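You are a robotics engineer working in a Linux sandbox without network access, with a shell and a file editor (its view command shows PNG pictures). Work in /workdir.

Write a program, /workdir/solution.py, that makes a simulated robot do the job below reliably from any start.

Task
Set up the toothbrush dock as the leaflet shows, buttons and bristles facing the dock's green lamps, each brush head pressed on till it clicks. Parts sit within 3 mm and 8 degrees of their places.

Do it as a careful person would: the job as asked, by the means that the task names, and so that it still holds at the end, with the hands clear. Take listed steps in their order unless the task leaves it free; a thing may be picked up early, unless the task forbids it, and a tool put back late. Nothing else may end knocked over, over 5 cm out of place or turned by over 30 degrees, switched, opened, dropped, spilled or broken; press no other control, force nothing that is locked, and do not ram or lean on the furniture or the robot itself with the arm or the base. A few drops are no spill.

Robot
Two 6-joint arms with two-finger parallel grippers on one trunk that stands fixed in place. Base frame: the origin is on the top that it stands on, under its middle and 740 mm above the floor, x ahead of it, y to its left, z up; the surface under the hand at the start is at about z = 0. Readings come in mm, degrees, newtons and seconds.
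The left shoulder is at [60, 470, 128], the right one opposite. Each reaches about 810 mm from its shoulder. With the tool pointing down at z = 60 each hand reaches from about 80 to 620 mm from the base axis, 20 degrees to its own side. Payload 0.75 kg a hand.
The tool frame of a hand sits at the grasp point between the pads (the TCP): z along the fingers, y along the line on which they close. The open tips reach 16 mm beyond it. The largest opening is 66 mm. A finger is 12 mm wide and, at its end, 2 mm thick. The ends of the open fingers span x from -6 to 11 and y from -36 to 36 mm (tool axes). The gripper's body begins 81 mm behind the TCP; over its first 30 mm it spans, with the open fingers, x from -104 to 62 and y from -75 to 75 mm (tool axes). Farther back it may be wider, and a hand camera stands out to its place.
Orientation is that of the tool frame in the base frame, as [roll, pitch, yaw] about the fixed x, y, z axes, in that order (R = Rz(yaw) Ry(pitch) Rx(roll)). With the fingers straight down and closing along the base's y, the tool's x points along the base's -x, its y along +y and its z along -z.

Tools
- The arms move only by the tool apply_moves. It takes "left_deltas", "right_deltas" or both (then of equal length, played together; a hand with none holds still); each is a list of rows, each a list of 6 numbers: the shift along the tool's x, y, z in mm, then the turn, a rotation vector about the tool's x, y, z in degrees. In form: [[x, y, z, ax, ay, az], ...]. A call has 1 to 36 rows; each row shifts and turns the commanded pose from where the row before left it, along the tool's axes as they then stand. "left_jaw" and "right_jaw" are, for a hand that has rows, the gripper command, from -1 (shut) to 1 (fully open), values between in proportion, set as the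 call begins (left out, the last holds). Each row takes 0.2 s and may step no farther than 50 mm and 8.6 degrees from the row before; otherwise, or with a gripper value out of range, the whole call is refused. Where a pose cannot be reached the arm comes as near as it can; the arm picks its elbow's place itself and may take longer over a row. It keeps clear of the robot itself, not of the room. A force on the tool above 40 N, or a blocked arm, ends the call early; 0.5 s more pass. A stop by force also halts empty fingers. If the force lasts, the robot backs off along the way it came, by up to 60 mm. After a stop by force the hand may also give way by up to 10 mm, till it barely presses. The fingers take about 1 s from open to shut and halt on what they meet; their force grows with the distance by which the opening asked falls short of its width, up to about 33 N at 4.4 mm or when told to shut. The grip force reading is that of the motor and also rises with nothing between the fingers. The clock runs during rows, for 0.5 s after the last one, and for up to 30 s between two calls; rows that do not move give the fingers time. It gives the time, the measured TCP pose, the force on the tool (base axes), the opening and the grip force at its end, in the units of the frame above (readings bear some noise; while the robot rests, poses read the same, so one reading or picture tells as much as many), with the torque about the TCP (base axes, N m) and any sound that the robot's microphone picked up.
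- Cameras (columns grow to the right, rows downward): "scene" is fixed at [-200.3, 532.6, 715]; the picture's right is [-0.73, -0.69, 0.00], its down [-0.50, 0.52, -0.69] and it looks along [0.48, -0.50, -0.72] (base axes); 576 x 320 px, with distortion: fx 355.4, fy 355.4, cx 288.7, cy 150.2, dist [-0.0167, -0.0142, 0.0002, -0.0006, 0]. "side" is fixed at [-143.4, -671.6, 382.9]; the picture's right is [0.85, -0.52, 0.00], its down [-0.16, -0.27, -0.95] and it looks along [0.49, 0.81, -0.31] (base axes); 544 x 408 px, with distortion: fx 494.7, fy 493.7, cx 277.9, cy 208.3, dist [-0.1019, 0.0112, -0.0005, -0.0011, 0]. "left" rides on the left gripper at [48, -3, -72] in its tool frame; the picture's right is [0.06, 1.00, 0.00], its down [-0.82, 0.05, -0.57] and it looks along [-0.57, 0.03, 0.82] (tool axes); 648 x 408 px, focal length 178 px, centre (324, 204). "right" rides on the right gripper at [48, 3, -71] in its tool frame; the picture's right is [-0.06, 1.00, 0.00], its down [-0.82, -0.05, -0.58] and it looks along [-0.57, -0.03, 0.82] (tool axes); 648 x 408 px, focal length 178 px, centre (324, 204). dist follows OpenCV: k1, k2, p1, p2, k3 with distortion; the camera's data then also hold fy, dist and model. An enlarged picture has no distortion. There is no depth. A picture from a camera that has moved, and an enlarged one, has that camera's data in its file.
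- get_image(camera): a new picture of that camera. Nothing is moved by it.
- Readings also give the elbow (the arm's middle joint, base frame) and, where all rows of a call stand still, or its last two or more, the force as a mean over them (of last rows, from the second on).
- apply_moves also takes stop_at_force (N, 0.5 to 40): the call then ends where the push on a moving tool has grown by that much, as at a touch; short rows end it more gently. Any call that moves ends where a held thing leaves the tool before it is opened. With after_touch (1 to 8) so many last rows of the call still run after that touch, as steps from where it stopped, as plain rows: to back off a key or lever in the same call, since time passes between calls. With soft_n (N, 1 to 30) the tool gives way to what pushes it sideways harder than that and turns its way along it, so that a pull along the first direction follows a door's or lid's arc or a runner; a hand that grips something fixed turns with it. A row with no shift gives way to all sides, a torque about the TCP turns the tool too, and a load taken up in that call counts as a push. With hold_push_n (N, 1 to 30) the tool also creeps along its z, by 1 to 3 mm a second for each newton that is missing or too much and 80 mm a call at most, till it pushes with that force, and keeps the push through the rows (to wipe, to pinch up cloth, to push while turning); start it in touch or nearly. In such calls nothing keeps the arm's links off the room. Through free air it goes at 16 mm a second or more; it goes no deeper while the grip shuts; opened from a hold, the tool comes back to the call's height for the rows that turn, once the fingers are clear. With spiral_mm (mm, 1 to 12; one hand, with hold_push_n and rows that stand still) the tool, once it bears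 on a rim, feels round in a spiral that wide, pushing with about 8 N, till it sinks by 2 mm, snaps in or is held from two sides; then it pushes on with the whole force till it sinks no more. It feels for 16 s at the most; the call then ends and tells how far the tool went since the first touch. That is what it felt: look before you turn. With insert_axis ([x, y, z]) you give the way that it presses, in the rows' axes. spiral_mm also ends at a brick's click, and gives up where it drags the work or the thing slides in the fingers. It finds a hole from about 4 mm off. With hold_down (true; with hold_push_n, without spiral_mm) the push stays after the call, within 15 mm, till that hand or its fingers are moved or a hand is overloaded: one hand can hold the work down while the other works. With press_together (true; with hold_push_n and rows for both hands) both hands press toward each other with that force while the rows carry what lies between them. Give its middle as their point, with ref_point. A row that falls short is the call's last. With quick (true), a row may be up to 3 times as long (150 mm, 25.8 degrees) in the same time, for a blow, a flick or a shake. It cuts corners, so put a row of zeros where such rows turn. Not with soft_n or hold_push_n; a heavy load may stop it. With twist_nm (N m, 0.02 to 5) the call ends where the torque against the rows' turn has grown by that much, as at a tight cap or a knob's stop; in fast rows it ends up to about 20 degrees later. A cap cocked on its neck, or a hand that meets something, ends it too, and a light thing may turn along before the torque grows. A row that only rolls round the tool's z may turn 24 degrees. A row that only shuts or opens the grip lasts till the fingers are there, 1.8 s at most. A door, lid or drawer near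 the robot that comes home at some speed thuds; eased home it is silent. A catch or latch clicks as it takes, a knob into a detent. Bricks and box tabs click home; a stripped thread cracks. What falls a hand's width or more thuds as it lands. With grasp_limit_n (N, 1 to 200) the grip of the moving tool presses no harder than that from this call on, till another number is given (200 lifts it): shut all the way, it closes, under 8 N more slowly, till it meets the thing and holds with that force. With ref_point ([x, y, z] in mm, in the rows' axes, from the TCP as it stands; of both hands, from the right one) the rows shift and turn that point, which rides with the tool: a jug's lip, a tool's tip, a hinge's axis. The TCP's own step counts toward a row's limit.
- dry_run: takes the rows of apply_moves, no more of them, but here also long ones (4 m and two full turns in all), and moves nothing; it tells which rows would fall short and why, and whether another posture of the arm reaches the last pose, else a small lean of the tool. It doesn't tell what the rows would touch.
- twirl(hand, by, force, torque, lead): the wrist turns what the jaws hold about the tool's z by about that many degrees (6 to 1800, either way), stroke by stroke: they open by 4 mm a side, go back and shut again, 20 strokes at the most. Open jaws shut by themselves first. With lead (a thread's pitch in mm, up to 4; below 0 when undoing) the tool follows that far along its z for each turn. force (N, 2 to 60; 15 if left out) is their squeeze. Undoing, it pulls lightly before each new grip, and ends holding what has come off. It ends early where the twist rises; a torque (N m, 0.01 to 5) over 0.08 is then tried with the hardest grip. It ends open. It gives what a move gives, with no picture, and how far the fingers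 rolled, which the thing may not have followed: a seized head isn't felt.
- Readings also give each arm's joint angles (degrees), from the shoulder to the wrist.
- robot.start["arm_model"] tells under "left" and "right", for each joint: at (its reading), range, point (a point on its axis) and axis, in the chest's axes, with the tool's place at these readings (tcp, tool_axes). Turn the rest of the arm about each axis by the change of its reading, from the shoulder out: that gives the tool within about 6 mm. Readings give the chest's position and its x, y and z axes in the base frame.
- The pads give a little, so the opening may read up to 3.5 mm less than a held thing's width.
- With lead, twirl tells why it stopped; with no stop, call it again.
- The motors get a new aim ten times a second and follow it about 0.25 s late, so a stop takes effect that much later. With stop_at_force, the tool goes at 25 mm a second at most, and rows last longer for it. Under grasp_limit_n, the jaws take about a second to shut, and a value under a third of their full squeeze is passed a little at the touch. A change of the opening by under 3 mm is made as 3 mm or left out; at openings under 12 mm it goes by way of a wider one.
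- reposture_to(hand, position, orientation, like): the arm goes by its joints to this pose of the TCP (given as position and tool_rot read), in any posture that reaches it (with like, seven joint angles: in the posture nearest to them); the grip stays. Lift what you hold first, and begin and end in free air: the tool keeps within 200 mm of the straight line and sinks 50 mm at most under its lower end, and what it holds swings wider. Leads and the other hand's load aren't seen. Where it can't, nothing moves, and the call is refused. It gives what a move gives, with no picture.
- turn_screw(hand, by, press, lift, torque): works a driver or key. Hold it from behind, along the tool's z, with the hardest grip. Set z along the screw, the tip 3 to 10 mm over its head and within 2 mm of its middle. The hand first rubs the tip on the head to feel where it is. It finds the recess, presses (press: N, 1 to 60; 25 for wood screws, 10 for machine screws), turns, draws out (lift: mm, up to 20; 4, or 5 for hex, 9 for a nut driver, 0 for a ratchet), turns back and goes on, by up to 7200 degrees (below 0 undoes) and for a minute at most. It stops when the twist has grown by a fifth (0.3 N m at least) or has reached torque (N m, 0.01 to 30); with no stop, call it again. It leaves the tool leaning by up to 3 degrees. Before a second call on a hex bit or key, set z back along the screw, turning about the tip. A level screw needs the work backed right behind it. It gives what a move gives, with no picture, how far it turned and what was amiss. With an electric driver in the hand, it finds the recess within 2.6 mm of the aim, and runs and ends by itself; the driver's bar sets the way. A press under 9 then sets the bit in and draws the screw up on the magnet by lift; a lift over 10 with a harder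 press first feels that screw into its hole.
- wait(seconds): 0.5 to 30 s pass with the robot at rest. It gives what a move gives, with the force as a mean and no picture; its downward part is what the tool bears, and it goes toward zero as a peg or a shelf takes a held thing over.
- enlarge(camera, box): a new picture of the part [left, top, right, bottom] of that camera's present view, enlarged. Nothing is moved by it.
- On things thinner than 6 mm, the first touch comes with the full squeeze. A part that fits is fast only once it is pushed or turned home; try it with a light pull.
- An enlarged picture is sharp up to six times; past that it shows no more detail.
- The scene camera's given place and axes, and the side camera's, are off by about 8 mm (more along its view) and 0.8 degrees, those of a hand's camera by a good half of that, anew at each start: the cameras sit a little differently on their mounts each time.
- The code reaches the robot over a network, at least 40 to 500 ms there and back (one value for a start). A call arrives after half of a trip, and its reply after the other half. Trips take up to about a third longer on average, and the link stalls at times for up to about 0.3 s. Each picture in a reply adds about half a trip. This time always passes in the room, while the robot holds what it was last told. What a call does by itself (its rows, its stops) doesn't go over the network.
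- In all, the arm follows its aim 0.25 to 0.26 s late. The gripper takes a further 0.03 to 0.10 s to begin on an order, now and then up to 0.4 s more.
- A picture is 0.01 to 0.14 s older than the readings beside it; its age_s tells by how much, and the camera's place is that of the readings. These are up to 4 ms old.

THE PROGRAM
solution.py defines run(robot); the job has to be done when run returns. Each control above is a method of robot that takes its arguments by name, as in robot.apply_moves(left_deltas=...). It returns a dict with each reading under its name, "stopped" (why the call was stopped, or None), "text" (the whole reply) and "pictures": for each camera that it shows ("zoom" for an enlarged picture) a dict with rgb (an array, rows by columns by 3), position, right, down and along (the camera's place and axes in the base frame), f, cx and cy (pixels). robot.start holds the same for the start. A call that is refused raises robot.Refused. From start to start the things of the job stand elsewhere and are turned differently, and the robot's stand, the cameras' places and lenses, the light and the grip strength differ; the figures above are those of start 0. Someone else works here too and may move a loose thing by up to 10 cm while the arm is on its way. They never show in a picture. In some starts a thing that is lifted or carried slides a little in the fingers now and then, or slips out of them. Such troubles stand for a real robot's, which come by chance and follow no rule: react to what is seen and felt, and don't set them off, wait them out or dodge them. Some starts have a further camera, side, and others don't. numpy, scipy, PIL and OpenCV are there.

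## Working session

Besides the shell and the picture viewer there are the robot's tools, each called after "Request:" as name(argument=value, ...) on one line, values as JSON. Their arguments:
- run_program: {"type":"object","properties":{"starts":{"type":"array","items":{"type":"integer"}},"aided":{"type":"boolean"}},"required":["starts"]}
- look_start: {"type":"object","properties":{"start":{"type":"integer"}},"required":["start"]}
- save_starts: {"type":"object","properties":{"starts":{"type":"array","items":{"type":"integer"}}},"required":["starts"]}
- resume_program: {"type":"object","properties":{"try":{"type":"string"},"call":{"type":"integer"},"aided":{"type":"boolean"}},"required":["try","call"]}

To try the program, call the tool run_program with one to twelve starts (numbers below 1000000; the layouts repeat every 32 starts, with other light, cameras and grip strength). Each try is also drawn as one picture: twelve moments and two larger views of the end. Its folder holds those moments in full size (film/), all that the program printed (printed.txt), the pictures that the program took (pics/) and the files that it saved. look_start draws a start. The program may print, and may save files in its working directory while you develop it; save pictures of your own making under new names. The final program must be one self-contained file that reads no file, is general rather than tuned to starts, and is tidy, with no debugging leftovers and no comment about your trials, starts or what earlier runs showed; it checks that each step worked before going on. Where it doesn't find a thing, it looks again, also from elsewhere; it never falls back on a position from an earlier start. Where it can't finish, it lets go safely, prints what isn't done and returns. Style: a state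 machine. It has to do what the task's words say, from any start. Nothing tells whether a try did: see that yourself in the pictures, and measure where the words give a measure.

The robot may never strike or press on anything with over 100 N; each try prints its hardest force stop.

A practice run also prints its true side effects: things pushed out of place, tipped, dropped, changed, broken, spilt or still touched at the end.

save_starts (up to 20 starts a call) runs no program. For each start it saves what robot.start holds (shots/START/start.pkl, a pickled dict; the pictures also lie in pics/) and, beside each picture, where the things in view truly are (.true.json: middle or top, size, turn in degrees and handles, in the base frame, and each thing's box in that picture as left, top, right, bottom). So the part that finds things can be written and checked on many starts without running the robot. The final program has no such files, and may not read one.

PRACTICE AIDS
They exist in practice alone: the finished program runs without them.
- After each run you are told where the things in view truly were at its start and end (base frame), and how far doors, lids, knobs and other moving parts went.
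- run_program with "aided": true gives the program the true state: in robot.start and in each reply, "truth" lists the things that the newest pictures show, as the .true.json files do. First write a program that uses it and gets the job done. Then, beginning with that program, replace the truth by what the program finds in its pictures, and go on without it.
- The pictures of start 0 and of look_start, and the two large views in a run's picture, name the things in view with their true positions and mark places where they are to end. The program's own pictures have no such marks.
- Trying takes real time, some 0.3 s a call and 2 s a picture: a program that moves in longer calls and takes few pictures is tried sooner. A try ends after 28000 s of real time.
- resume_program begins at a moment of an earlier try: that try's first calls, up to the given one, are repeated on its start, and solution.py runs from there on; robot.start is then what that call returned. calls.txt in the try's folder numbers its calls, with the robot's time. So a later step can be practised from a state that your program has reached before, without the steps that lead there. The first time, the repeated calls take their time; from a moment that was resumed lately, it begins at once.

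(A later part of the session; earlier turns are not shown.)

```bash
cd /workdir/dev; cat m7_eyes.py
```

```text
from m6_space import *  # BUILD-DROP
# ---------------------------------------------------------------- finding and measuring things

TABLE_COLOUR = np.array([82.4, 63.2, 50.7])   # as it looks where white is neutral
TABLE_AREA = ((-210, 660), (-500, 620))
CLEAR_ROWS = 150                              # the fingers hide what lies below this row of a hand's picture
PANEL, FLANKS = (np.array([(side * x, y, z) for side in (-1, 1) for z in (58, 66, 74, 82, 90, 108)]) for x, y in ((3.5, -14.6), (8.8, -10.8)))
PANEL_TURNS = np.arange(-180.0, 180.0, 3.0)
BODY = np.vstack([around(radius, [height], 12) for radius, height in ((13.9, 90), (13.25, 115), (12.4, 130), (9, SHOULDER_TOP))])
BODY_NORMALS = np.where(BODY[:, 2:] < SHOULDER_TOP, unit(BODY * (1, 1, 0)), UP)
LAMPS = np.array([(k * POST_PITCH + x, -31, DOCK_TOP) for k in (-1, 0, 1) for x in (-4, 0, 4)], float)
BLUR = {"leaflet": 40.0, "dock": 6.0}          # by which a white thing's place in a picture is in doubt
FLAT_KINDS = ("dock", "holder", "tray")
LEAST_SHARE = {"dock": 0.6, "tray": 0.55, "holder": 0.45, "leaflet": 0.3, "handle": 0.5, "ring": 0.6, "head": 0.66}


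def table_gain(pic):
    """The gain that gives the table its usual colour, or None if too little of it shows."""
    x, y = mesh(np.arange(-60, 560, 8), np.arange(-420, 460, 8))
    uv = pic.project(np.column_stack([x, y, 0 * x]))
    uv = uv[pic.holds(uv)].astype(int)
    r, g, b = pic.raw[uv[:, 1], uv[:, 0]].T
    brown = (r > 1.12 * g) & (r > 1.3 * b) & (r > 30)
    return TABLE_COLOUR / np.median([r[brown], g[brown], b[brown]], 1) if brown.sum() > 150 else None


def silhouette(pic, corners):
    """The pixels covered by the hull of some points."""
    mask = np.zeros(pic.raw.shape[:2], np.uint8)
    local = carry(inv(pic.camera), corners)
    pairs = (local[:, None] + np.linspace(0, 1, 9)[:, None, None, None] * (local[None] - local[:, None])).reshape(-1, 3)
    ahead = local if local[:, 2].min() > 8 else pairs[pairs[:, 2] > 8]
    if len(ahead) > 2:
        uv = np.clip(pic.centre + pic.f * ahead[:, :2] / ahead[:, 2:], -5000, 5000)
        cv2.fillConvexPoly(mask, cv2.convexHull(uv.round().astype(np.int32)), 1)
    return mask > 0


def open_view(pic, things, rods):
    """The pixels that show neither the fingers nor one of these things and rods."""
    hulls = [carry(pic.arm.tool_at(pic.q), finger_hull(pic.opening, side)) for side in (-1, 1)]
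    for thing in things:
        grown = thing.shape.corners[:, None] + box_corners([BLUR.get(thing.kind, 0.0)] * 3, 0)
        hulls.append(carry(thing.T, grown.reshape(-1, 3) if thing.kind in BLUR else thing.shape.corners))
    hulls += [np.vstack([end + around(r, (-20, 20), 10) for end in (a, b)]) for a, b, r in rods]
    hidden = np.any([silhouette(pic, hull) for hull in hulls], 0)
    return cv2.dilate(hidden.astype(np.uint8), np.ones((3, 3), np.uint8)) == 0


class Evidence:
    """Where in some pictures the colour of a thing shows."""

    def __init__(self, pics, thing, known=(), cargo=()):
        self.thing, self.maps = thing, []
        self.floors = [other for other in known if other.kind in FLAT_KINDS and thing.fell_at is not None]
        hiding = [other for other in known if other not in self.floors or other.stuff == thing.stuff or other.stuff == SLATE and thing.stuff == BLACK]
        for pic in pics:
            like = cv2.blur(search_likeness(pic.rgb, thing.stuff), (2, 2))
            seen = open_view(pic, hiding, pic.robot_rods if thing.stuff in (BLACK, SLATE) else ())
            for tray in (floor for floor in self.floors if floor.kind == "tray" and thing.stuff == WHITE):
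                seen |= silhouette(pic, carry(tray.T, tray.inner)) & open_view(pic, [other for other in hiding if other.kind != "dock"], ())
            if any(piece.kind == "tray" for piece in cargo):
                like = np.maximum(like, search_likeness(pic.rgb, SLATE))
            for stuff in {piece.stuff for piece in cargo}:
                seen &= search_likeness(pic.rgb, stuff) < np.maximum(like, 0.5)
            self.maps.append((pic, np.pad(like * seen, 1), np.pad(seen, 1)))

    def _sample(self, points):
        for pic, like, seen in self.maps:
            u, v = np.moveaxis(np.clip(pic.project(points) + 1.5, 0, pic.size + 1).astype(int), -1, 0)
            yield like[v, u], seen[v, u]

    def scores(self, poses):
        """Each picture's vote on each pose: up to 0.6 where colour fills the thing and ends with it, 0 where nothing shows."""
        inner = [(like - 0.4 * seen).mean(-1) for like, seen in self._sample(carry(poses, self.thing.inner))]
        outer = [like.mean(-1) for like, _ in self._sample(carry(poses, self.thing.outer))]
        return np.array(inner) - 0.6 * np.array(outer)

    def best(self, poses, count=3, apart=35.0):
        """The likeliest of these poses, well apart from each other, with their scores."""
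        found = []
        if len(poses):
            scores = np.concatenate([self.scores(poses[k:k + 4000]).sum(0) for k in range(0, len(poses), 4000)])
            middles = carry(poses, self.thing.middle[None])[:, 0]
            while len(found) < count and scores.max() > 0.08:
                k = scores.argmax()
                found.append((float(scores[k]), poses[k]))
                scores[np.linalg.norm(middles - middles[k], axis=1) < apart] = -1
        return found

    def spread_over(self, rest, area, step, yaws):
        """Poses all over an area, in one way of resting, where the thing's colour shows at all."""
        x, y = mesh(np.arange(*area[0], step), np.arange(*area[1], step))
        spots, middle = np.column_stack([x, y, 0 * x]), carry(rest, self.thing.inner).mean(0)
        nearby = (spots + np.outer(self.ground(spots) + middle[2], UP))[:, None] + around(0.3 * self.thing.size[1], [0], 4)
        shows = np.max([like.mean(-1) for like, _ in self._sample(nearby)], 0)
        rows = np.argsort(-shows)[:min((shows > 0.3).sum(), 60000 // len(yaws))]
        turns = pose(R=spin(2, np.asarray(yaws, float))) @ shifted(rest, middle * (-1, -1, 0))
        poses = shifted(turns[None], spots[rows, None]).reshape(-1, 4, 4)
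        return self.rested(poses) if self.floors and len(poses) else poses

    def ground(self, points):
        """The height of what lies beneath these points."""
        heights, slack = np.zeros(points.shape[:-1]), 10.0 if self.thing.kind == "tray" else 3.0
        for floor in self.floors:
            local = carry(inv(floor.T), points)[..., :2]
            tops = [((np.abs(local) < floor.size[:2] / 2).all(-1), TRAY_FLOOR if floor.kind == "tray" else floor.size[2])]
            tops += [((np.abs(local - place[:2, 3]) < np.maximum(half[:2], slack)).all(-1), place[2, 3] + half[2]) for place, half in floor.boxes]
            tops += [(np.linalg.norm(local - top[:2], axis=-1) < radius + slack, top[2] + radius) for _, top, radius in floor.rods]
            heights = np.maximum(heights, np.max([over * (floor.T[2, 3] + height) for over, height in tops], 0))
        return heights

    def rested(self, poses):
        """Poses on the table, raised and tilted so that the thing lies as low as it can on what is beneath it."""
        points = carry(poses, self.thing.inner)
        middles, heights = points.mean(1), self.ground(points)
        rises, slopes = heights.max(1), np.zeros((len(poses), 2))
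        rows = np.flatnonzero(np.ptp(heights, axis=1) > 0)
        heights, levers = heights[rows], (points - middles[:, None])[rows, :, :2]
        for slope in np.column_stack(mesh(*[np.linspace(-0.56, 0.56, 15)] * 2)):
            rise = (heights - levers @ slope).max(1) + 5 * slope @ slope
            lower = rise < rises[rows]
            rises[rows[lower]], slopes[rows[lower]] = rise[lower], slope
        x, y = np.degrees(np.arctan(slopes.T))
        return shifted(turned_about(poses, middles, spin(0, y) @ spin(1, -x)), np.outer(rises, UP))


def search_likeness(rgb, stuff):
    """Likeness in a picture whose brightness is known from the table."""
    top = rgb.max(-1)
    brightness = {WHITE: ramp(top, 105, 140), WOOD: ramp(top, 90, 115), SLATE: ramp(top, 45, 65) * ramp(top, 175, 145), BLACK: ramp(top, 80, 55)}
    return (likeness(rgb, stuff) * brightness.get(stuff, 1.0)).astype(np.float32)


def guesses(evidence, area=TABLE_AREA):
    """The likeliest poses of a thing that stands on the table or has fallen over."""
    thing, all_round = evidence.thing, np.arange(0, 360, 10)
    if thing.kind == "leaflet":
        x, y, yaw = mesh(np.arange(400, 760, 12), np.arange(-400, 500, 12), np.arange(-126, -52, 4))
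        return evidence.best(pose(np.column_stack([x, y, 0 * x]), spin(2, yaw)), apart=70)
    if thing.kind in FLAT_KINDS:
        return evidence.best(evidence.spread_over(EYE, area, 7, np.arange(0, 180, 6)))
    lying = pose((0, 0, thing.size[0] / 2), spin(0, -90.0))
    if thing.kind == "ring":
        on_edge = evidence.best(evidence.spread_over(lying, area, 3, all_round[:18]), 1) if thing.fell_at is not None else []
        return evidence.best(evidence.spread_over(EYE, area, 3, [0])) + on_edge
    return evidence.best(np.concatenate([evidence.spread_over(EYE, area, 4, [0]), evidence.spread_over(lying, area, 6, all_round)]), 4)


def loose_spread(T, across, yaw, up=0.5, lean=0.3):
    """Covariance, in a thing's axes, of a doubt that is given along and about the table's axes, at the thing's origin."""
    return moved_spread(pose(R=T[:3, :3].T), spread_of(across, across, up, lean, lean, yaw))


def levelled(thing, T, cov, up=0.9, lean=0.6):
    """A prior pose and its covariance, with the height and lean put right for a thing that stands on something known."""
    if thing.level is None:
        return T, cov
    free = np.array([1, 1, 0, 0, 0, 1])
    return upright(*T[:2, 3], thing.level, yaw_of(T)), cov * np.outer(free, free) + spread_of(0.5, 0.5, up, lean, lean, 0)


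def spins(*angles):
    return pose(R=spin(2, np.array(angles, float)))


def spins_of(thing):
    """Turns about its axis from which to begin the fit of a thing that may have spun."""
    return spins(0, -14, 14, -30, 30, -50, 50) if thing.kind == "head" else spins(0)


def panel_votes(pic, T, others):
    """For each turn of a handle: how well a white panel stands out from the flanks there, and whether it would be in full sight."""
    eye, poses = pic.camera[:3, 3], T @ pose(R=spin(2, PANEL_TURNS))
    points = np.stack([carry(poses, PANEL), carry(poses, FLANKS)])
    uv, local_eye = pic.project(points), carry(inv(poses), eye[None])
    to_panel, to_flank = unit(local_eye - PANEL), unit(local_eye - FLANKS)
    flat = unit(to_panel[..., :2])
    seen = (to_panel[..., 1] < -0.05) & ((to_flank * unit(FLANKS * (1, 1, 0))).sum(-1) > 0.05) & pic.holds(uv).all(0)
    seen &= np.abs(PANEL[:, 0] * flat[..., 1] - PANEL[:, 1] * flat[..., 0]) < 12
    for shape, place in others:
        hidden = shape.blocks(carry(inv(place), eye), carry(inv(place), points.reshape(-1, 3)), 2.5)
        seen &= ~hidden.reshape(points.shape[:-1]).any(0)
    a, b = pic.colours(uv[0]), pic.colours(uv[1])
    white = ramp(saturation(a), 0.24, 0.12) * ramp(a.min(-1), 55, 95)
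    edge = np.maximum(ramp(np.log((a.min(-1) + 5) / (b.min(-1) + 5)), 0.15, 0.45), ramp(saturation(b) - saturation(a), 0.08, 0.2))
    votes = (white * edge * seen).sum(1) / np.maximum(seen.sum(1), 8)
    return gaussian_filter1d(votes, 1.5, mode="wrap"), seen.sum(1) >= 6


def has_its_colour(pic, handle, T, others):
    """Whether the body at this pose, as far as it shows, has the colour of this handle and not that of another."""
    eye, points = pic.camera[:3, 3], carry(T, BODY)
    uv = pic.project(points)
    seen = ((unit(carry(inv(T), eye) - BODY) * BODY_NORMALS).sum(1) > 0.12) & pic.holds(uv)
    for shape, place in others + [(rider.shape, T @ offset) for rider, offset in handle.riders.items()]:
        seen &= ~shape.blocks(carry(inv(place), eye), carry(inv(place), points), 1.5)
    if seen.sum() < 6:
        return True
    shares = {stuff: likeness(pic.colours(uv[None, seen]), stuff).mean() for stuff in (PINK, TEAL)}
    return all(share > 0.18 if stuff == handle.stuff else share < 0.3 for stuff, share in shares.items())


def better(near, far):
    """The fit near the expected pose, unless the one from a wider search is clearly better; it takes more to believe in a spin."""
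    if not (near and far):
        return near or far
    spun = abs(yaw_of(inv(near.T) @ far.T)) > 8
    return far if far.merit > near.merit + (0.08 if spun else 0.04) else near


class Eyes:
    def __init__(self, robot, arms, things):
        self.robot, self.things = robot, things
        self.calibration, self.dice = Calibration(arms), np.random.default_rng(0)
        self.lens = {arm.side: Picture(robot.start["pictures"][arm.side]) for arm in arms}
        self.gain = {side: table_gain(lens) for side, lens in self.lens.items()}

    def known(self, but=None):
        return [thing for thing in self.things if thing.T is not None and thing is not but]

    def picture(self, arm, points=None, pad=6.0):
        """The whole view of a hand's camera, or the part of it that holds these points."""
        if points is None:
            reply = self.robot.get_image(camera=arm.side)
        else:
            lens = self.lens[arm.side]
            lens.camera = arm.camera_at(arm.q)
            uv = np.clip(lens.project(points), 0, lens.size)
            size = lens.size * np.clip(((np.ptp(uv, axis=0) + 2 * pad) / lens.size).max(), 1 / 6, 1)
            corner = np.clip((uv.min(0) + uv.max(0) - size) / 2, 0, lens.size - size)
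            reply = self.robot.enlarge(camera=arm.side, box=[float(v) for v in (*corner, *(corner + size))])
        arm.listen(reply)
        pic = Picture(reply["pictures"][arm.side if points is None else "zoom"])
        pic.arm, pic.opening, pic.q = arm, arm.opening, arm.posture_in(pic)
        pic.camera = arm.camera_at(pic.q)
        pic.robot_rods = [rod for other in self.calibration.arms for rod in arm_rods(other)[:3 if other is arm else 5]]
        gain = table_gain(pic) if points is None else None
        self.gain[arm.side] = self.gain[arm.side] if gain is None else gain
        if self.gain[arm.side] is not None:
            pic.rgb = pic.raw * self.gain[arm.side].astype(np.float32)
        if arm.load:
            arm.load.put(arm.tool_at(pic.q) @ arm.in_hand)
        return pic

    def in_the_way(self, eye, thing, T):
        """The shapes and poses of things that may stand between an eye and this thing."""
        sight, found = carry(T, thing.middle) - eye, []
        placed = [(other, other.T) for other in self.known(but=thing)]
        if thing.T is None and thing.was is not None:
            placed += [(other, T @ inv(thing.was) @ other.was) for other in self.things if other.rests_on is thing and other.T is None]
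        for other, place in placed:
            offset = carry(place, other.middle) - eye
            gap = np.linalg.norm(offset - sight * np.clip(offset @ sight / (sight @ sight), 0, 1))
            if gap < (np.linalg.norm(other.size) + np.linalg.norm(thing.size)) / 2 and other not in thing.riders:
                found.append((other.shape, place))
        return found

    def hiding(self, pic, thing, T):
        return self.in_the_way(pic.camera[:3, 3], thing, T) + [(finger_cover(pic.opening), pic.arm.tool_at(pic.q))]

    def shows(self, arm, q, thing, focus=None):
        """How many points of a thing's outline the camera would see from a posture, past the fingers and their load."""
        lens, tool = self.lens[arm.side], arm.tool_at(q)
        lens.camera = arm.camera_at(q)
        others = [(shape, T) for shape, T in self.in_the_way(lens.camera[:3, 3], thing, thing.T) if shape is not arm.load.shape]
        others += [(arm.load.shape, tool @ arm.in_hand), (finger_cover(arm.opening), tool)]
        uv = sight_lines(lens, thing.whole(thing.T, lens.camera), thing.T, others)[0]
        box = lens.project(carry(thing.T, thing.shape.corners if focus is None else focus))
        return int(((uv > box.min(0)) & (uv < box.max(0))).all(1).sum())

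    def fit(self, pic, thing, T, cov, starts=(EYE,), expected=False):
        """The best fit of a thing's outline from one or more starts, or None; less of it need show just where it is expected."""
        others = self.hiding(pic, thing, T)
        fit = best_fit(pic, thing.whole(T, pic.camera), [(T @ start, moved_spread(pose(R=start[:3, :3].T), cov)) for start in starts], others)
        trace_fit([pic], thing, T, cov, others, fit, starts)  # DEV
        share, count = LEAST_SHARE[thing.kind], 55 if thing.kind in ("dock", "tray") else 26
        near = expected and np.linalg.norm(carry(fit.T, thing.middle) - carry(T, thing.middle)) < (6.0 if fit.share > 0.9 else 3.0)
        if near:
            share, count = min(share, 0.42 if thing.kind == "handle" else 0.48), 20
        held = thing is pic.arm.load
        unmoved = near or held and abs(carry(inv(T), fit.T[:3, 3])[0]) < 8
        if thing.kind in FLAT_KINDS and not (np.mean(fit.ends) > 0.3 if len(fit.ends) >= 8 else unmoved):
            trace("REJECT ends", len(fit.ends), np.sum(fit.ends))  # DEV
            return None   # its sides and holes would also fit somewhere along it
        if thing.kind == "handle" and not held and not has_its_colour(pic, thing, fit.T, others):
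            trace("REJECT colour")  # DEV
            return None
        return fit if fit.share >= share and fit.count >= count else None

    def measure(self, arm, thing, cov, focus=None):
        """Whether a thing is about where it was last seen; if so, it takes the place at which this camera sees it."""
        pic = self.picture(arm, carry(thing.T, thing.shape.corners if focus is None else focus), 10.0)
        T, cov = levelled(thing, thing.T, cov + self.calibration.doubt(arm, pic.q, thing.T, thing.mark, thing.last_view))
        fit = self.fit(pic, thing, T, cov, expected=True)
        if not fit or fit.share < (0.85 if thing.kind == "head" else 0.65):
            fit = better(fit, self.fit(pic, thing, *levelled(thing, T, 5 * cov, 2.5, 1.2), spins_of(thing)))
        if fit:
            thing.put(fit.T)
            thing.mark, thing.last_view = None, (arm, pic.q)
            if thing.kind == "handle":
                self.find_panel(pic, thing)
        return fit is not None

    def find_panel(self, pic, handle):
        """Turns a handle's pose to where its panel shows; if the panel is missing from where it should be, the front is unknown again."""
        votes, in_sight = panel_votes(pic, handle.T, self.hiding(pic, handle, handle.T) + [(rider.shape, rider.T) for rider in handle.riders])
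        turn, ahead = PANEL_TURNS[votes.argmax()], np.abs(PANEL_TURNS) <= 12
        trace("panel", handle.name, handle.faced, votes.max(), turn, votes[ahead].max(), in_sight[ahead].all())  # DEV
        T = handle.T @ upright(0, 0, 0, turn)
        squarely = votes.max() > 0.42 and panel_faces(T, pic.camera)
        if votes.max() > 0.42 and not handle.faced or squarely and (abs(turn) > 4 or not handle.sighted):
            handle.faced, handle.sighted = True, squarely
            fit = self.fit(pic, handle, T, spread_of(0.7, 0.7, 0.7, 0.4, 0.4, 4), spins(0, -7, 7), expected=True)
            handle.put(fit.T if fit else T)
        elif votes[ahead].max() < 0.15 and in_sight[ahead].all() and panel_faces(handle.T, pic.camera):
            handle.faced = handle.sighted = False

    def measure_load(self, arm):
        """Whether the part shows in the fingers; if so, the arm learns how it sits there, since it may have slid."""
        part = arm.load
        pad = pose(carry(inv(arm.in_hand), PAD), inv(arm.in_hand)[:3, :3])
        pic = self.picture(arm, carry(part.T, part.shape.corners), 14.0)
        fit = self.fit(pic, part, part.T, moved_spread(pad, spread_of(1.0, 0.5, 1.0, 0.7, 1.3, 1.3)), expected=True)
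        slides = [pad @ step_of((0, 0, 0, 0, tilt, 0)) @ inv(pad) for tilt in (-13, 13)] + list(spins_of(part))
        wide = moved_spread(pad, spread_of(4, 1, 4, 2, 6, 5))
        fit = better(fit, self.fit(pic, part, part.T, wide, slides))
        if part.kind != "ring" and not (fit and fit.share > 0.75):
            slips = np.outer((-60, -45, -30, -15, 15, 30, 45, 60), (1, 0, 0)) if part.kind == "tray" else np.outer((-10, -20, -30), UP)
            fit = better(fit, self.fit(pic, part, part.T, wide, pose(slips)))
        if fit:
            part.put(fit.T)
            arm.in_hand = inv(arm.tool_at(pic.q)) @ fit.T
        return fit is not None

    def identify(self, arm, thing, T, cov, mark=None):
        """Fits a thing of which only the rough place is known; gives the fit, or None, and the picture."""
        cov = cov + self.calibration.doubt(arm, arm.q, T, mark)
        reach = 2.5 * np.sqrt(np.linalg.eigvalsh(cov[:3, :3]).max())
        pic = self.picture(arm, carry(T, thing.bounds(reach / 2)))
        places = [T]
        if reach > 10 and thing.kind != "leaflet":
            places.append(self._centred(pic, thing, T, reach))
            cov = cov * min(1.0, (25 / reach) ** 2) + loose_spread(T, 2, 2 * (thing.kind != "ring"), min(reach / 5, 8), min(reach / 25, 1.5))
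        if lies(T):
            places.append(places[-1] @ turned_about(EYE, thing.inner.mean(0), spin(1, 180.0)))
        new_dock = thing.kind == "dock" and T is not thing.was
        turns = spins(*range(0, 360, 60 if thing.kind == "head" else 180 if new_dock else 360))
        starts = [inv(T) @ place @ turn for place in places for turn in turns]
        fit = self.fit(pic, thing, T, cov + spread_of(0, 0, 0, 0, 0, 18 * (thing.kind == "head")), starts)
        if fit and new_dock and likeness(pic.colours(pic.project(carry(fit.T, LAMPS))), LAMP).mean() < 0.25:
            fit = None
        return fit, pic

    def _centred(self, pic, thing, T, reach):
        """The pose near T at which the thing's colour best fills its outline."""
        yaws = (-12, -8, -4, 0, 4, 8, 12) if thing.kind != "ring" and (thing.size[0] > 100 or lies(T)) else [0]
        x, y, yaw = mesh(*[np.linspace(-reach, reach, 21)] * 2, yaws)
        middle = carry(T, thing.middle)
        poses = shifted(turned_about(T, middle, spin(2, yaw)), np.column_stack([x, y, 0 * x]))
        scores = Evidence([pic], thing).scores(poses)[0]
        good = scores > scores.max() - 0.02
        return shifted(turned_about(T, middle, spin(2, yaw[good].mean())), (x[good].mean(), y[good].mean(), 0))

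    def find_fingers(self, arm, pics):
        """Sets where the camera sits on the hand from pictures of the fingers."""
        place, cov, found = EYE, spread_of(4.5, 3, 4.8, 0.3, 0.3, 0.3), False
        for pic in pics:
            pic.camera = arm.mount
            fit = fit_pose(pic, finger_shape(pic.opening), place, cov, rounds=6)
            trace("fingers", arm.side, six(fit.T), fit.share)  # DEV
            if fit.share > 0.6:
                place, cov, found = fit.T, np.linalg.inv(np.linalg.inv(cov) + fit.info / 4), True
        arm.eye = inv(place) @ arm.mount
        arm.set_errors(arm.errors)
        return found

    def viewpoints(self, space, thing, T, facing=None, unlike=()):
        """Joint angles from which an arm sees the whole thing, the best first; the more they differ from some, the better."""
        arm, lens, dice = space.arm, self.lens[space.arm.side], self.dice
        middle, count = carry(T, thing.middle), 5000
        spots = middle[:2] + dice.normal(size=(count, 2)) * 170 + (0 if facing is None else 70 * facing[:2])
        places = np.column_stack([spots, dice.uniform(np.clip(space.floor + 45, 120, 325), 350, count)])
        turns = tool_down(dice.uniform(-180, 180, count), dice.uniform(-28, 32, count)) @ spin(0, dice.uniform(-12, 12, count))
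        if facing is not None:
            x, y = (places[::2] - middle).T[:2]
            turns[::2] = tool_down(np.degrees(np.arctan2(y, x)), dice.uniform(-35, 45, len(x)))
        q = arm.joints_for(pose(places, turns))
        q = q[(joint_room(q) > 5) & (np.abs(places[:, 1]) < 540)]
        cameras = arm.camera_at(q)
        local = carry(inv(cameras), carry(T, thing.inner if thing.kind == "leaflet" else thing.bounds(10)))
        uv = lens.centre + lens.f * local[..., :2] / np.maximum(local[..., 2:], 1)
        between_fingers = (np.abs(uv[..., 0] - lens.centre[0]) < 45) & (uv[..., 1] > 8) & (uv[..., 1] < 340) & (facing is not None)
        outside = (((uv < (60, 8)) | (uv > (lens.size[0] - 60, CLEAR_ROWS))).any(-1) & ~between_fingers).mean(-1)
        sight = cameras[:, :3, 3] - middle
        slope = unit(sight)[:, 2]
        cost = 12 * outside + np.linalg.norm(sight, axis=1) / 130 + 4 * ramp(slope, 0.75, 0.35) + np.linalg.norm((q - arm.goal) * JOINT_COST, axis=1) / 130
        if facing is not None:
            cost -= 25 * np.minimum(unit(sight) @ facing, 0.36) + 3 * np.minimum(unit(sight[:, :2]) @ facing[:2], 0.9)
        if len(unlike):
            cost -= np.minimum(np.linalg.norm((q[:, None] - np.array(unlike)) * (1, 1, 1, 1.5, 1.5, 0.5), axis=2).min(1) / 25, 4.5)
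        rows = np.argsort(cost)
        rows = rows[outside[rows] < (0.55 if thing.kind == "leaflet" else 0.3)][:200]
        if len(rows):
            room = space.gaps(q[rows], FULL_OPENING)
            cost[rows] += np.where(room.min(1) > 22, 3 * ramp(room[:, 1:].min(1), 45, 22), np.inf)
            rows = rows[np.argsort(cost[rows])[:min(25, np.isfinite(cost[rows]).sum())]]
        points = carry(T, thing.inner) + 2 * UP
        for row in rows:
            eye = cameras[row, :3, 3]
            hidden = np.zeros(len(points), bool)
            for shape, place in self.in_the_way(eye, thing, T):
                hidden |= shape.blocks(carry(inv(place), eye), carry(inv(place), points), 0.0)
            cost[row] += 6 * hidden.mean()
        return q[rows[np.argsort(cost[rows])]]


def load_balls(arm):
    """Balls that fill what the hand holds, in the tool's frame."""
    if not arm.load:
        return np.zeros((0, 4))
    return np.vstack([np.column_stack([carry(arm.in_hand @ offset, piece.balls[:, :3]), piece.balls[:, 3]]) for piece, offset in arm.load.pieces])
```

```bash
cd /workdir/dev; sed -n 1,400p m8_job.py
```

```text
from m7_eyes import *  # BUILD-DROP
from contextlib import suppress  # BUILD-TOP
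from enum import Enum  # BUILD-TOP
from itertools import permutations  # BUILD-TOP
# ---------------------------------------------------------------- the job, as a state machine

State = Enum("State", "RAISE_HANDS SURVEY CHOOSE FIND_FRONT PICK CARRY SET_DOWN ALIGN INSERT PRESS TURN RELEASE CHECK "
                      "RECOVER PUT_ASIDE VERIFY LET_GO PARK DONE")

# places to look at the table from, for the left hand: x, y, z, heading, tilt; a list for each attempt
LOOKOUTS = (((290, 230, 320, 180, 0), (225, 270, 305, 180, 26), (330, 240, 320, 180, -14)),
            ((200, 160, 290, 150, 16), (330, 400, 320, 90, -15), (330, 140, 310, -150, -15)),
            ((180, 330, 310, -120, 10), (260, 110, 300, 100, 0), (350, 330, 320, 180, -12)))
PARKING = (250, 470, 300, 180, 0)
ENTRY = {"tray": POST_TOP - DOCK_TOP, "handle": POST_TOP - DOCK_TOP - TRAY_FLOOR, "ring": COLLAR_TOP - SHOULDER_TOP, "head": SHAFT_TOP - COLLAR_TOP}
AIM_WITHIN = {"tray": 0.6, "handle": 0.8, "ring": 0.9, "head": 0.6}
CARRY_RISE, CLEAR_HEIGHT = 60.0, 310.0
SEATED_WITHIN = {"tray": (5.0, 2.5), "handle": (6.0, 4.0), "ring": (5.0, 8.0), "head": (8.0, 8.0)}   # height and lean; a part that is caught stands well above
SHAFT_GRIP = 21.0   # height over its seat from which a head may grip the shaft
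MOST_FORCE = 32.0
AWKWARD = 10.0   # cost of a grasp at a seat beyond which another order of the steps is sought
HANDLE_TOP = box_corners((36, 36, 70), (0, 0, 140))
MOST_FAILURES, MOST_MISHAPS, MOST_SEARCHES = 8, 40, 3


class Lost(Exception):
    """A thing isn't where it was last seen."""


class Step:
    """A part and its seat on the thing beneath it."""

    def __init__(self, part, base, offset, needs):
        self.part, self.base, self.offset, self.needs = part, base, pose(offset), needs
        self.focus = HANDLE_TOP if base.kind == "handle" else None
        self.seated = self.done = self.clicked = self.front_sought = False
        self.twist = 0.0   # by which a seated handle and its head are turned off the lamps
        self.failures, self.full_presses, self.barred = 0, 0, []

    @property
    def seat(self):
        return self.base.T @ self.offset

    @property
    def ready(self):
        return self.base.T is not None and all(need.done for need in self.needs)

    @property
    def on_base(self):
        off = (inv(self.seat) @ self.part.T)[:3, 3] if self.base.T is not None else np.full(3, np.inf)
        return np.linalg.norm(off[:2]) < 8 and -14 < off[2] < ENTRY[self.part.kind] + 4

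    def judge(self):
        """Decides from the poses of part and base, as one camera has just seen them, whether the step is done."""
        part, base, off = self.part, self.base, inv(self.seat) @ self.part.T
        height, lean = SEATED_WITHIN[part.kind]
        self.clicked = self.clicked and self.on_base
        pressed = part.kind != "head" or self.clicked or self.full_presses > 1 and off[2, 3] < 2.5
        self.done = self.seated = self.on_base and off[2, 3] < height and lean_of(off) < lean and pressed
        part.rests_on = base if self.on_base else None
        part.level = base.level + self.offset[2, 3] if self.seated and base.level is not None else None
        base.riders.pop(part, None)
        if self.seated:
            part.put(self.seat @ upright(0, 0, 0, yaw_of(off)))
        if self.seated and base.kind == "handle":
            base.riders[part] = inv(base.T) @ part.T
        if self.seated and part.kind == "handle":
            turns = [yaw_of(off @ offset) for piece, offset in part.pieces if piece.kind != "ring"]
            self.twist = (min(turns) + max(turns)) / 2
            self.done = part.faced and (np.abs(turns).max() < min(3.5 + self.failures, 7.0) or abs(self.twist) < 2)
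        if self.on_base and part.kind == "handle":   # the tray can't leave from under a handle
            for tray in self.needs:
                tray.part.put(tray.seat)
                tray.part.rests_on, tray.done, tray.seated = base, True, True
        trace("judge", self.part.name, six(off), self.done, self.twist)  # DEV


class Job:
    def __init__(self, robot):
        self.robot = robot
        self.arms = [Arm(robot, side) for side in ("left", "right")]
        self.dock, self.leaflet, tray = make_dock(), make_leaflet(), make_tray()
        block, board = make_holders()
        layers = [[Step(tray, self.dock, (0, POST_Y, DOCK_TOP), [])], [], [], []]
        for number, k in enumerate((1, 0, 2)):
            handle, ring, head = make_handle(BRUSHES[k][0]), make_ring(BRUSHES[k][1]), make_head(number + 1)
            handle.holder, head.holder = block, board
            layers[1].append(Step(handle, self.dock, ((k - 1) * POST_PITCH, POST_Y, DOCK_TOP + TRAY_FLOOR), layers[0]))
            layers[2].append(Step(ring, handle, (0, 0, SHOULDER_TOP), layers[1][-1:]))
            layers[3].append(Step(head, handle, (0, 0, COLLAR_TOP), layers[2][-1:]))
        self.steps = sum(layers, [])
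        self.things = [make_pole(), self.dock, self.leaflet, board, block] + [step.part for step in self.steps]
        self.eyes = Eyes(robot, self.arms, self.things)
        self.step, self.plan, self.goal_turn = None, None, EYE
        self.errands = []   # steps whose parts are first to be put aside
        self.searching, self.parked, self.leaflet_guess = True, set(), None
        self.mishaps = self.reviews = self.carries = 0

    def run(self, state=State.RAISE_HANDS):
        while state is not State.DONE:
            trace_state(self, state)  # DEV
            try:
                state = getattr(self, state.name.lower())()
            except Lost as lost:
                trace("LOST", lost.args[0].name)  # DEV
                self.forget(lost.args[0])
                state = self.after_mishap(state)
            except Exception as trouble:
                trace_trouble(trouble)  # DEV
                state = self.after_mishap(state)
        left = [step.part.name for step in self.steps if not step.done]
        print("Not in place: " + ", ".join(left) if left else "The dock is set up.")

    def after_mishap(self, state):
        self.mishaps += 1
        if self.step:
            self.step.failures += 1
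        if state in (State.LET_GO, State.PARK):
            return State.PARK if state is State.LET_GO else State.DONE
        return State.RECOVER if self.mishaps < MOST_MISHAPS else State.LET_GO

    # ------------------------------------------------------------ moving about

    def other(self, arm):
        return self.arms[1 - self.arms.index(arm)]

    def placed(self, but=None):
        """The things with their poses; one that is lost still counts as being where it was."""
        poses = [(thing, thing.was if thing.T is None else thing.T) for thing in self.things if thing is not but and not thing.rides]
        poses += [(self.leaflet, self.leaflet_guess)] if self.leaflet.T is None else []
        return [(thing, T) for thing, T in poses if T is not None]

    def space(self, arm):
        """The arm's room; while things are being sought, it keeps above all that they might fill."""
        placed, floor = self.placed(but=arm.load), 0.0
        if self.searching and not arm.load:
            floor = max([thing.top + 25 for thing in self.things if thing.T is None and thing is not self.leaflet], default=0.0)
            if self.leaflet.T is None:
                placed += [(self.leaflet, upright(520, y, 0, -90)) for y in (-200, 200)]
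        return Space(arm, self.other(arm), placed, floor)

    def lookout(self, arm, place):
        x, y, z, heading, tilt = place
        side = np.sign(SHOULDER[arm.side][1])
        return arm.joints_for(pose((x, side * y, z), tool_down(side * heading, tilt)))

    def go(self, arm, q, opening=None):
        """Travels to these joint angles, with the other arm parked."""
        if joint_room(q) < -0.4:
            raise Interrupted("the place is out of reach")
        self.make_room(arm)
        self.travel(arm, q, opening)

    def make_room(self, arm):
        other = self.other(arm)
        if other not in self.parked:
            self.travel(other, self.lookout(other, PARKING))
            self.parked.add(other)

    def travel(self, arm, q, opening=None):
        route = self.space(arm).route(arm.goal, q, max(arm.opening, opening or 0), load_balls(arm))
        if route is None:
            raise Interrupted("there is no free way")
        self.parked.discard(arm)
        arm.travel(route, 24.0 if arm.load else 36.0, opening=opening)

    @staticmethod
    def rise(arm, height, pace=15.0, **options):
        """Goes straight up or down, as far as the arm reaches."""
        path = arm.joints_for(shifted(arm.tool_at(arm.goal), np.outer(np.linspace(0, height, 2 + int(abs(height) / pace))[1:], UP)))
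        path[:, 0] = np.clip(path[:, 0], Q_LOW[0], Q_HIGH[0])
        path = path[np.cumprod(joint_room(path) > min(joint_room(arm.goal), 0) - 0.3) > 0]
        if abs(height) > 1 and len(path):
            arm.travel(path, 1.1 * pace, **options)

    # ------------------------------------------------------------ finding things

    def sought(self, patience):
        """The things that aren't found, but for those that so many searches have missed."""
        return [thing for thing in self.things if thing.T is None and thing.misses < patience]

    def cargo(self, thing):
        """All that stands on a thing."""
        return [piece for other in self.things if other.rests_on is thing for piece in [other] + self.cargo(other)]

    def forget(self, thing):
        """Marks a thing as not found, with all that it stood on or under, since they may have moved together."""
        while thing.rests_on:
            thing = thing.rests_on
        lost = [piece for piece in [thing] + self.cargo(thing) if piece.T is not None]
        for piece in lost:
            piece.was, piece.T = piece.T, None
            piece.mark = piece.last_view = piece.level = None
            piece.sighted = False
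            if not any(rider.kind == "head" for rider in piece.riders):
                piece.riders = {}
        for step in self.steps:
            if step.part in lost and not step.part.rides:
                step.done = step.seated = step.front_sought = False

    def note_drop(self, arm):
        """Marks the part that left the fingers as not found; over its seat, it may have fallen into place."""
        part, arm.load, on_base = arm.load, None, self.step.on_base
        pieces = [part] + self.cargo(part)
        self.forget(part)
        for piece in pieces:
            piece.fell_at, piece.was = piece.was[:3, 3], None
        if on_base:
            part.was = self.step.seat @ self.goal_turn @ pose(SHAFT_GRIP * UP * (part.kind == "head"))

    def look_around(self, attempt):
        views = []
        for arm in self.arms:
            for place in LOOKOUTS[attempt] if not arm.load else ():
                q = self.lookout(arm, place)
                if joint_room(q) > 0 and self.space(arm).gaps(q[None], FULL_OPENING).min() > 8:
                    self.go(arm, q, FULL_OPENING)
                    views.append(self.eyes.picture(arm))
        return views

    def evidence(self, thing, views):
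        for pic in views:
            pic.camera = pic.arm.camera_at(pic.q)
        cargo = self.cargo(thing) + [other for other in self.things if other.holder is thing and other.T is None]
        return Evidence(views, thing, [other for other in self.eyes.known(but=thing) if other is not thing.holder], cargo)

    def visit(self, arm, thing, T, facing=None, unlike=()):
        """Takes the arm's camera to where it sees a thing well; False if there is no such place."""
        self.make_room(arm)
        for q in self.eyes.viewpoints(self.space(arm), thing, T, facing, unlike)[:4]:
            with suppress(Interrupted):
                self.travel(arm, q, FULL_OPENING)
                return True
        return False

    def arms_near(self, T):
        """The arms with empty hands, the nearer first."""
        return sorted((arm for arm in self.arms if not arm.load), key=lambda arm: np.linalg.norm(T[:3, 3] - SHOULDER[arm.side]))

    def inspect(self, thing, T, arms):
        """Looks closely at where a thing is guessed to be; if its outline fits, it is found, and the arm is returned."""
        propped = thing.fell_at is not None and thing.rests_on is None and (lean_of(T) > 1 or T[2, 3] > 1)
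        cov = loose_spread(T, 9, 4) if thing.kind == "leaflet" else loose_spread(T, 4, 4, *((4, 4) if propped or lies(T) else (0.5, 0.4)))
        postures = {arm: [] for arm in arms}
        for arm in 2 * arms[:1] + 2 * arms[1:]:
            if sum(map(len, postures.values())) < (3 if thing.rests_on else 2) and self.visit(arm, thing, T, unlike=postures[arm]):
                postures[arm].append(arm.q)
                fit, pic = self.eyes.identify(arm, thing, T, cov)
                if fit:
                    thing.put(fit.T)
                    thing.last_view = arm, pic.q
                    if thing.kind in ("dock", "holder"):
                        thing.mark, thing.level = self.eyes.calibration.add(arm, pic.q, fit), 0.0
                        self.update_marks()
                    return arm
        return None

    def update_marks(self):
        for thing in self.things:
            if thing.mark is not None:
                thing.T = self.eyes.calibration.marks[thing.mark]

    def calibrate(self, arm):
        """Views the dock from new postures till the arm's errors are known; False if the dock is no longer there."""
        postures, misses = [seen[1] for seen in self.eyes.calibration.sightings if seen[0] is arm], 0
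        while misses < 3 and sum(seen[0] is arm for seen in self.eyes.calibration.sightings) < 4:
            fit = None
            if self.visit(arm, self.dock, self.dock.T, unlike=postures):
                postures.append(arm.q)
                fit, pic = self.eyes.identify(arm, self.dock, self.dock.T, loose_spread(self.dock.T, 0.5, 0.2), self.dock.mark)
            if fit and abs(wrap(yaw_of(fit.T) - yaw_of(self.dock.T))) < 25:
                self.eyes.calibration.add(arm, pic.q, fit, self.dock.mark)
                self.update_marks()
            else:
                misses += 1
        return misses < 3

    def guess_leaflet(self, views):
        """Notes where the leaflet roughly stands, a little too near rather than too far, to keep clear of it till it is found."""
        for _, T in guesses(self.evidence(self.leaflet, views))[:1]:
            self.leaflet_guess = shifted(T, (-15, 0, 0))

    def find_dock_first(self, views):
        """Finds the dock before the arms are calibrated, when each picture has to stand by itself."""
        found = [(score, T, pic.arm) for pic in views for score, T in guesses(self.evidence(self.dock, [pic]))]
        for _, T, arm in sorted(found, key=lambda guess: -guess[0])[:5]:
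            if self.inspect(self.dock, T, [arm]):
                if not (self.calibrate(arm) and self.calibrate(self.other(arm))):
                    self.forget(self.dock)
                return

    def is_free(self, thing, T):
        """Whether a thing can be here without cutting into another."""
        others = [(other, other.T) for other in self.eyes.known(but=thing) if other is not thing.holder and other.holder is not thing]
        return Space(self.arms[0], None, others).room_for(carry(T, thing.inner)[None], 0.0)[0] > 1

    def candidates(self, thing, views):
        """Poses at which to look for a thing: where it stood, on what carried it; in its holder; wherever its colour shows."""
        support, holder = thing.rests_on, thing.holder
        if thing.was is not None:
            yield support.T @ inv(support.was) @ thing.was if support and support.T is not None else thing.was
        thing.rests_on, thing.faced, evidence = None, thing.kind != "handle", self.evidence(thing, views)
        if holder and holder.T is not None:
            slots = holder.T @ upright(0, 0, 0, 180.0 * (holder.T[0, 1] < 0)) @ np.array(holder.slots)
            yield from (T for T in slots[np.argsort(-evidence.scores(slots).sum(0))] if self.is_free(thing, T))
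        last = thing.fell_at if thing.was is None else thing.was[:3, 3]
        for area in [TABLE_AREA] if last is None else [last[:2, None] + (-135, 135), TABLE_AREA]:
            trace("guesses", thing.name, [(round(score, 2), six(T).round()) for score, T in guesses(evidence, area)])  # DEV
            yield from (T for _, T in guesses(evidence, area) if self.is_free(thing, T))
        thing.rests_on = support

    def find(self, thing, views):
        for T in self.candidates(thing, views):
            arm = self.inspect(thing, T, self.arms_near(T))
            if arm:
                holder = thing.holder
                in_holder = holder and holder.T is not None and np.linalg.norm((holder.T @ np.array(holder.slots) - thing.T)[:, :3, 3], axis=1).min() < 7
                thing.rests_on, level = (holder, holder.slots[0][2, 3]) if in_holder else (None, 0.0)
                thing.level = level if abs(thing.T[2, 3] - level) < 3.5 and lean_of(thing.T) < 3 else None
                for step in self.steps:
                    if step.part is thing and step.on_base:
                        self.judge(step, arm)
                return

    def remeasure(self, arm, thing, cov, focus=None):
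        """Checks that a thing is where it was, and takes its place as this camera now sees it."""
        if not (self.eyes.measure(arm, thing, cov, focus) or self.eyes.measure(arm, thing, cov + loose_spread(thing.T, 6, 6))):
            raise Lost(thing)

    def see_load(self, arm):
        """Measures how the part sits in the fingers, and tells whether it has slid much."""
        before = arm.in_hand
        if not self.eyes.measure_load(arm):
            raise Interrupted("the part doesn't show in the fingers")
        return np.abs(six(inv(before) @ arm.in_hand)).max() > 4

    def judge(self, step, arm):
        """Judges a step whose part this arm has just measured, and tells whether its base showed as well."""
        shows = self.eyes.measure(arm, step.base, loose_spread(step.base.T, 1.0, 0.7), step.focus)
        step.judge()
        return shows

    def review(self, step):
        """Judges a step anew from a good view of its part, and of the head that the part may carry."""
        part, postures, seen = step.part, [], False
        part.sighted = False
        for arm in 2 * self.arms_near(part.T):
            if self.visit(arm, part, part.T, -part.T[:3, 1] if part.kind == "handle" else None, postures):
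                postures.append(arm.q)
                if self.eyes.measure(arm, part, loose_spread(part.T, 1.5, 2.5)):
                    for other in self.steps:
                        head = other.part
                        if head.kind == "head" and head in part.riders and self.eyes.measure(arm, head, loose_spread(head.T, 1.0, 3.0)):
                            other.judge()
                    seen |= self.judge(step, arm) or part.kind != "tray"
                    if seen and (part.kind != "handle" or part.sighted):
                        break
        if postures and not seen:
            raise Lost(part)

    # ------------------------------------------------------------ states

    def raise_hands(self):
        for arm in self.arms:
            self.rise(arm, max(CLEAR_HEIGHT - arm.tool[2, 3], 0), 25.0)
        for arm in self.arms:
            arm.travel([self.lookout(arm, PARKING)], 36.0)
            self.parked.add(arm)
        for arm in self.arms:
            for place in LOOKOUTS[0]:
                self.go(arm, self.lookout(arm, place), FULL_OPENING)
                self.eyes.picture(arm)
                pics = []
                for opening in (FULL_OPENING, 24.0):
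                    arm.set_opening(opening)
                    pics.append(self.eyes.picture(arm, carry(arm.tool, box_corners((14, opening + 24, 26), (3, 0, 4))), 12.0))
                if self.eyes.find_fingers(arm, pics):
                    break
        return State.SURVEY

    def survey(self):
        self.searching = True
        for attempt in range(len(LOOKOUTS)):
            views = self.look_around(attempt)
            trace_views(self, views)  # DEV
            if self.leaflet.T is None:
                self.guess_leaflet(views)
            if len(self.eyes.calibration.sightings) < 8:
                self.find_dock_first(views)
                if self.dock.T is None:
                    continue
            for thing in sorted(self.sought(MOST_SEARCHES), key=lambda thing: thing.kind == "tray" and thing.rests_on is self.dock):
                if thing.T is None and (thing.rests_on in (None, thing.holder) or thing.rests_on.T is not None):
                    self.find(thing, views)
            if not self.sought(MOST_SEARCHES):
                break
        for thing in self.things:
            thing.misses = thing.misses + 1 if thing.T is None else 0
        self.searching = False
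        trace_survey(self)  # DEV
```

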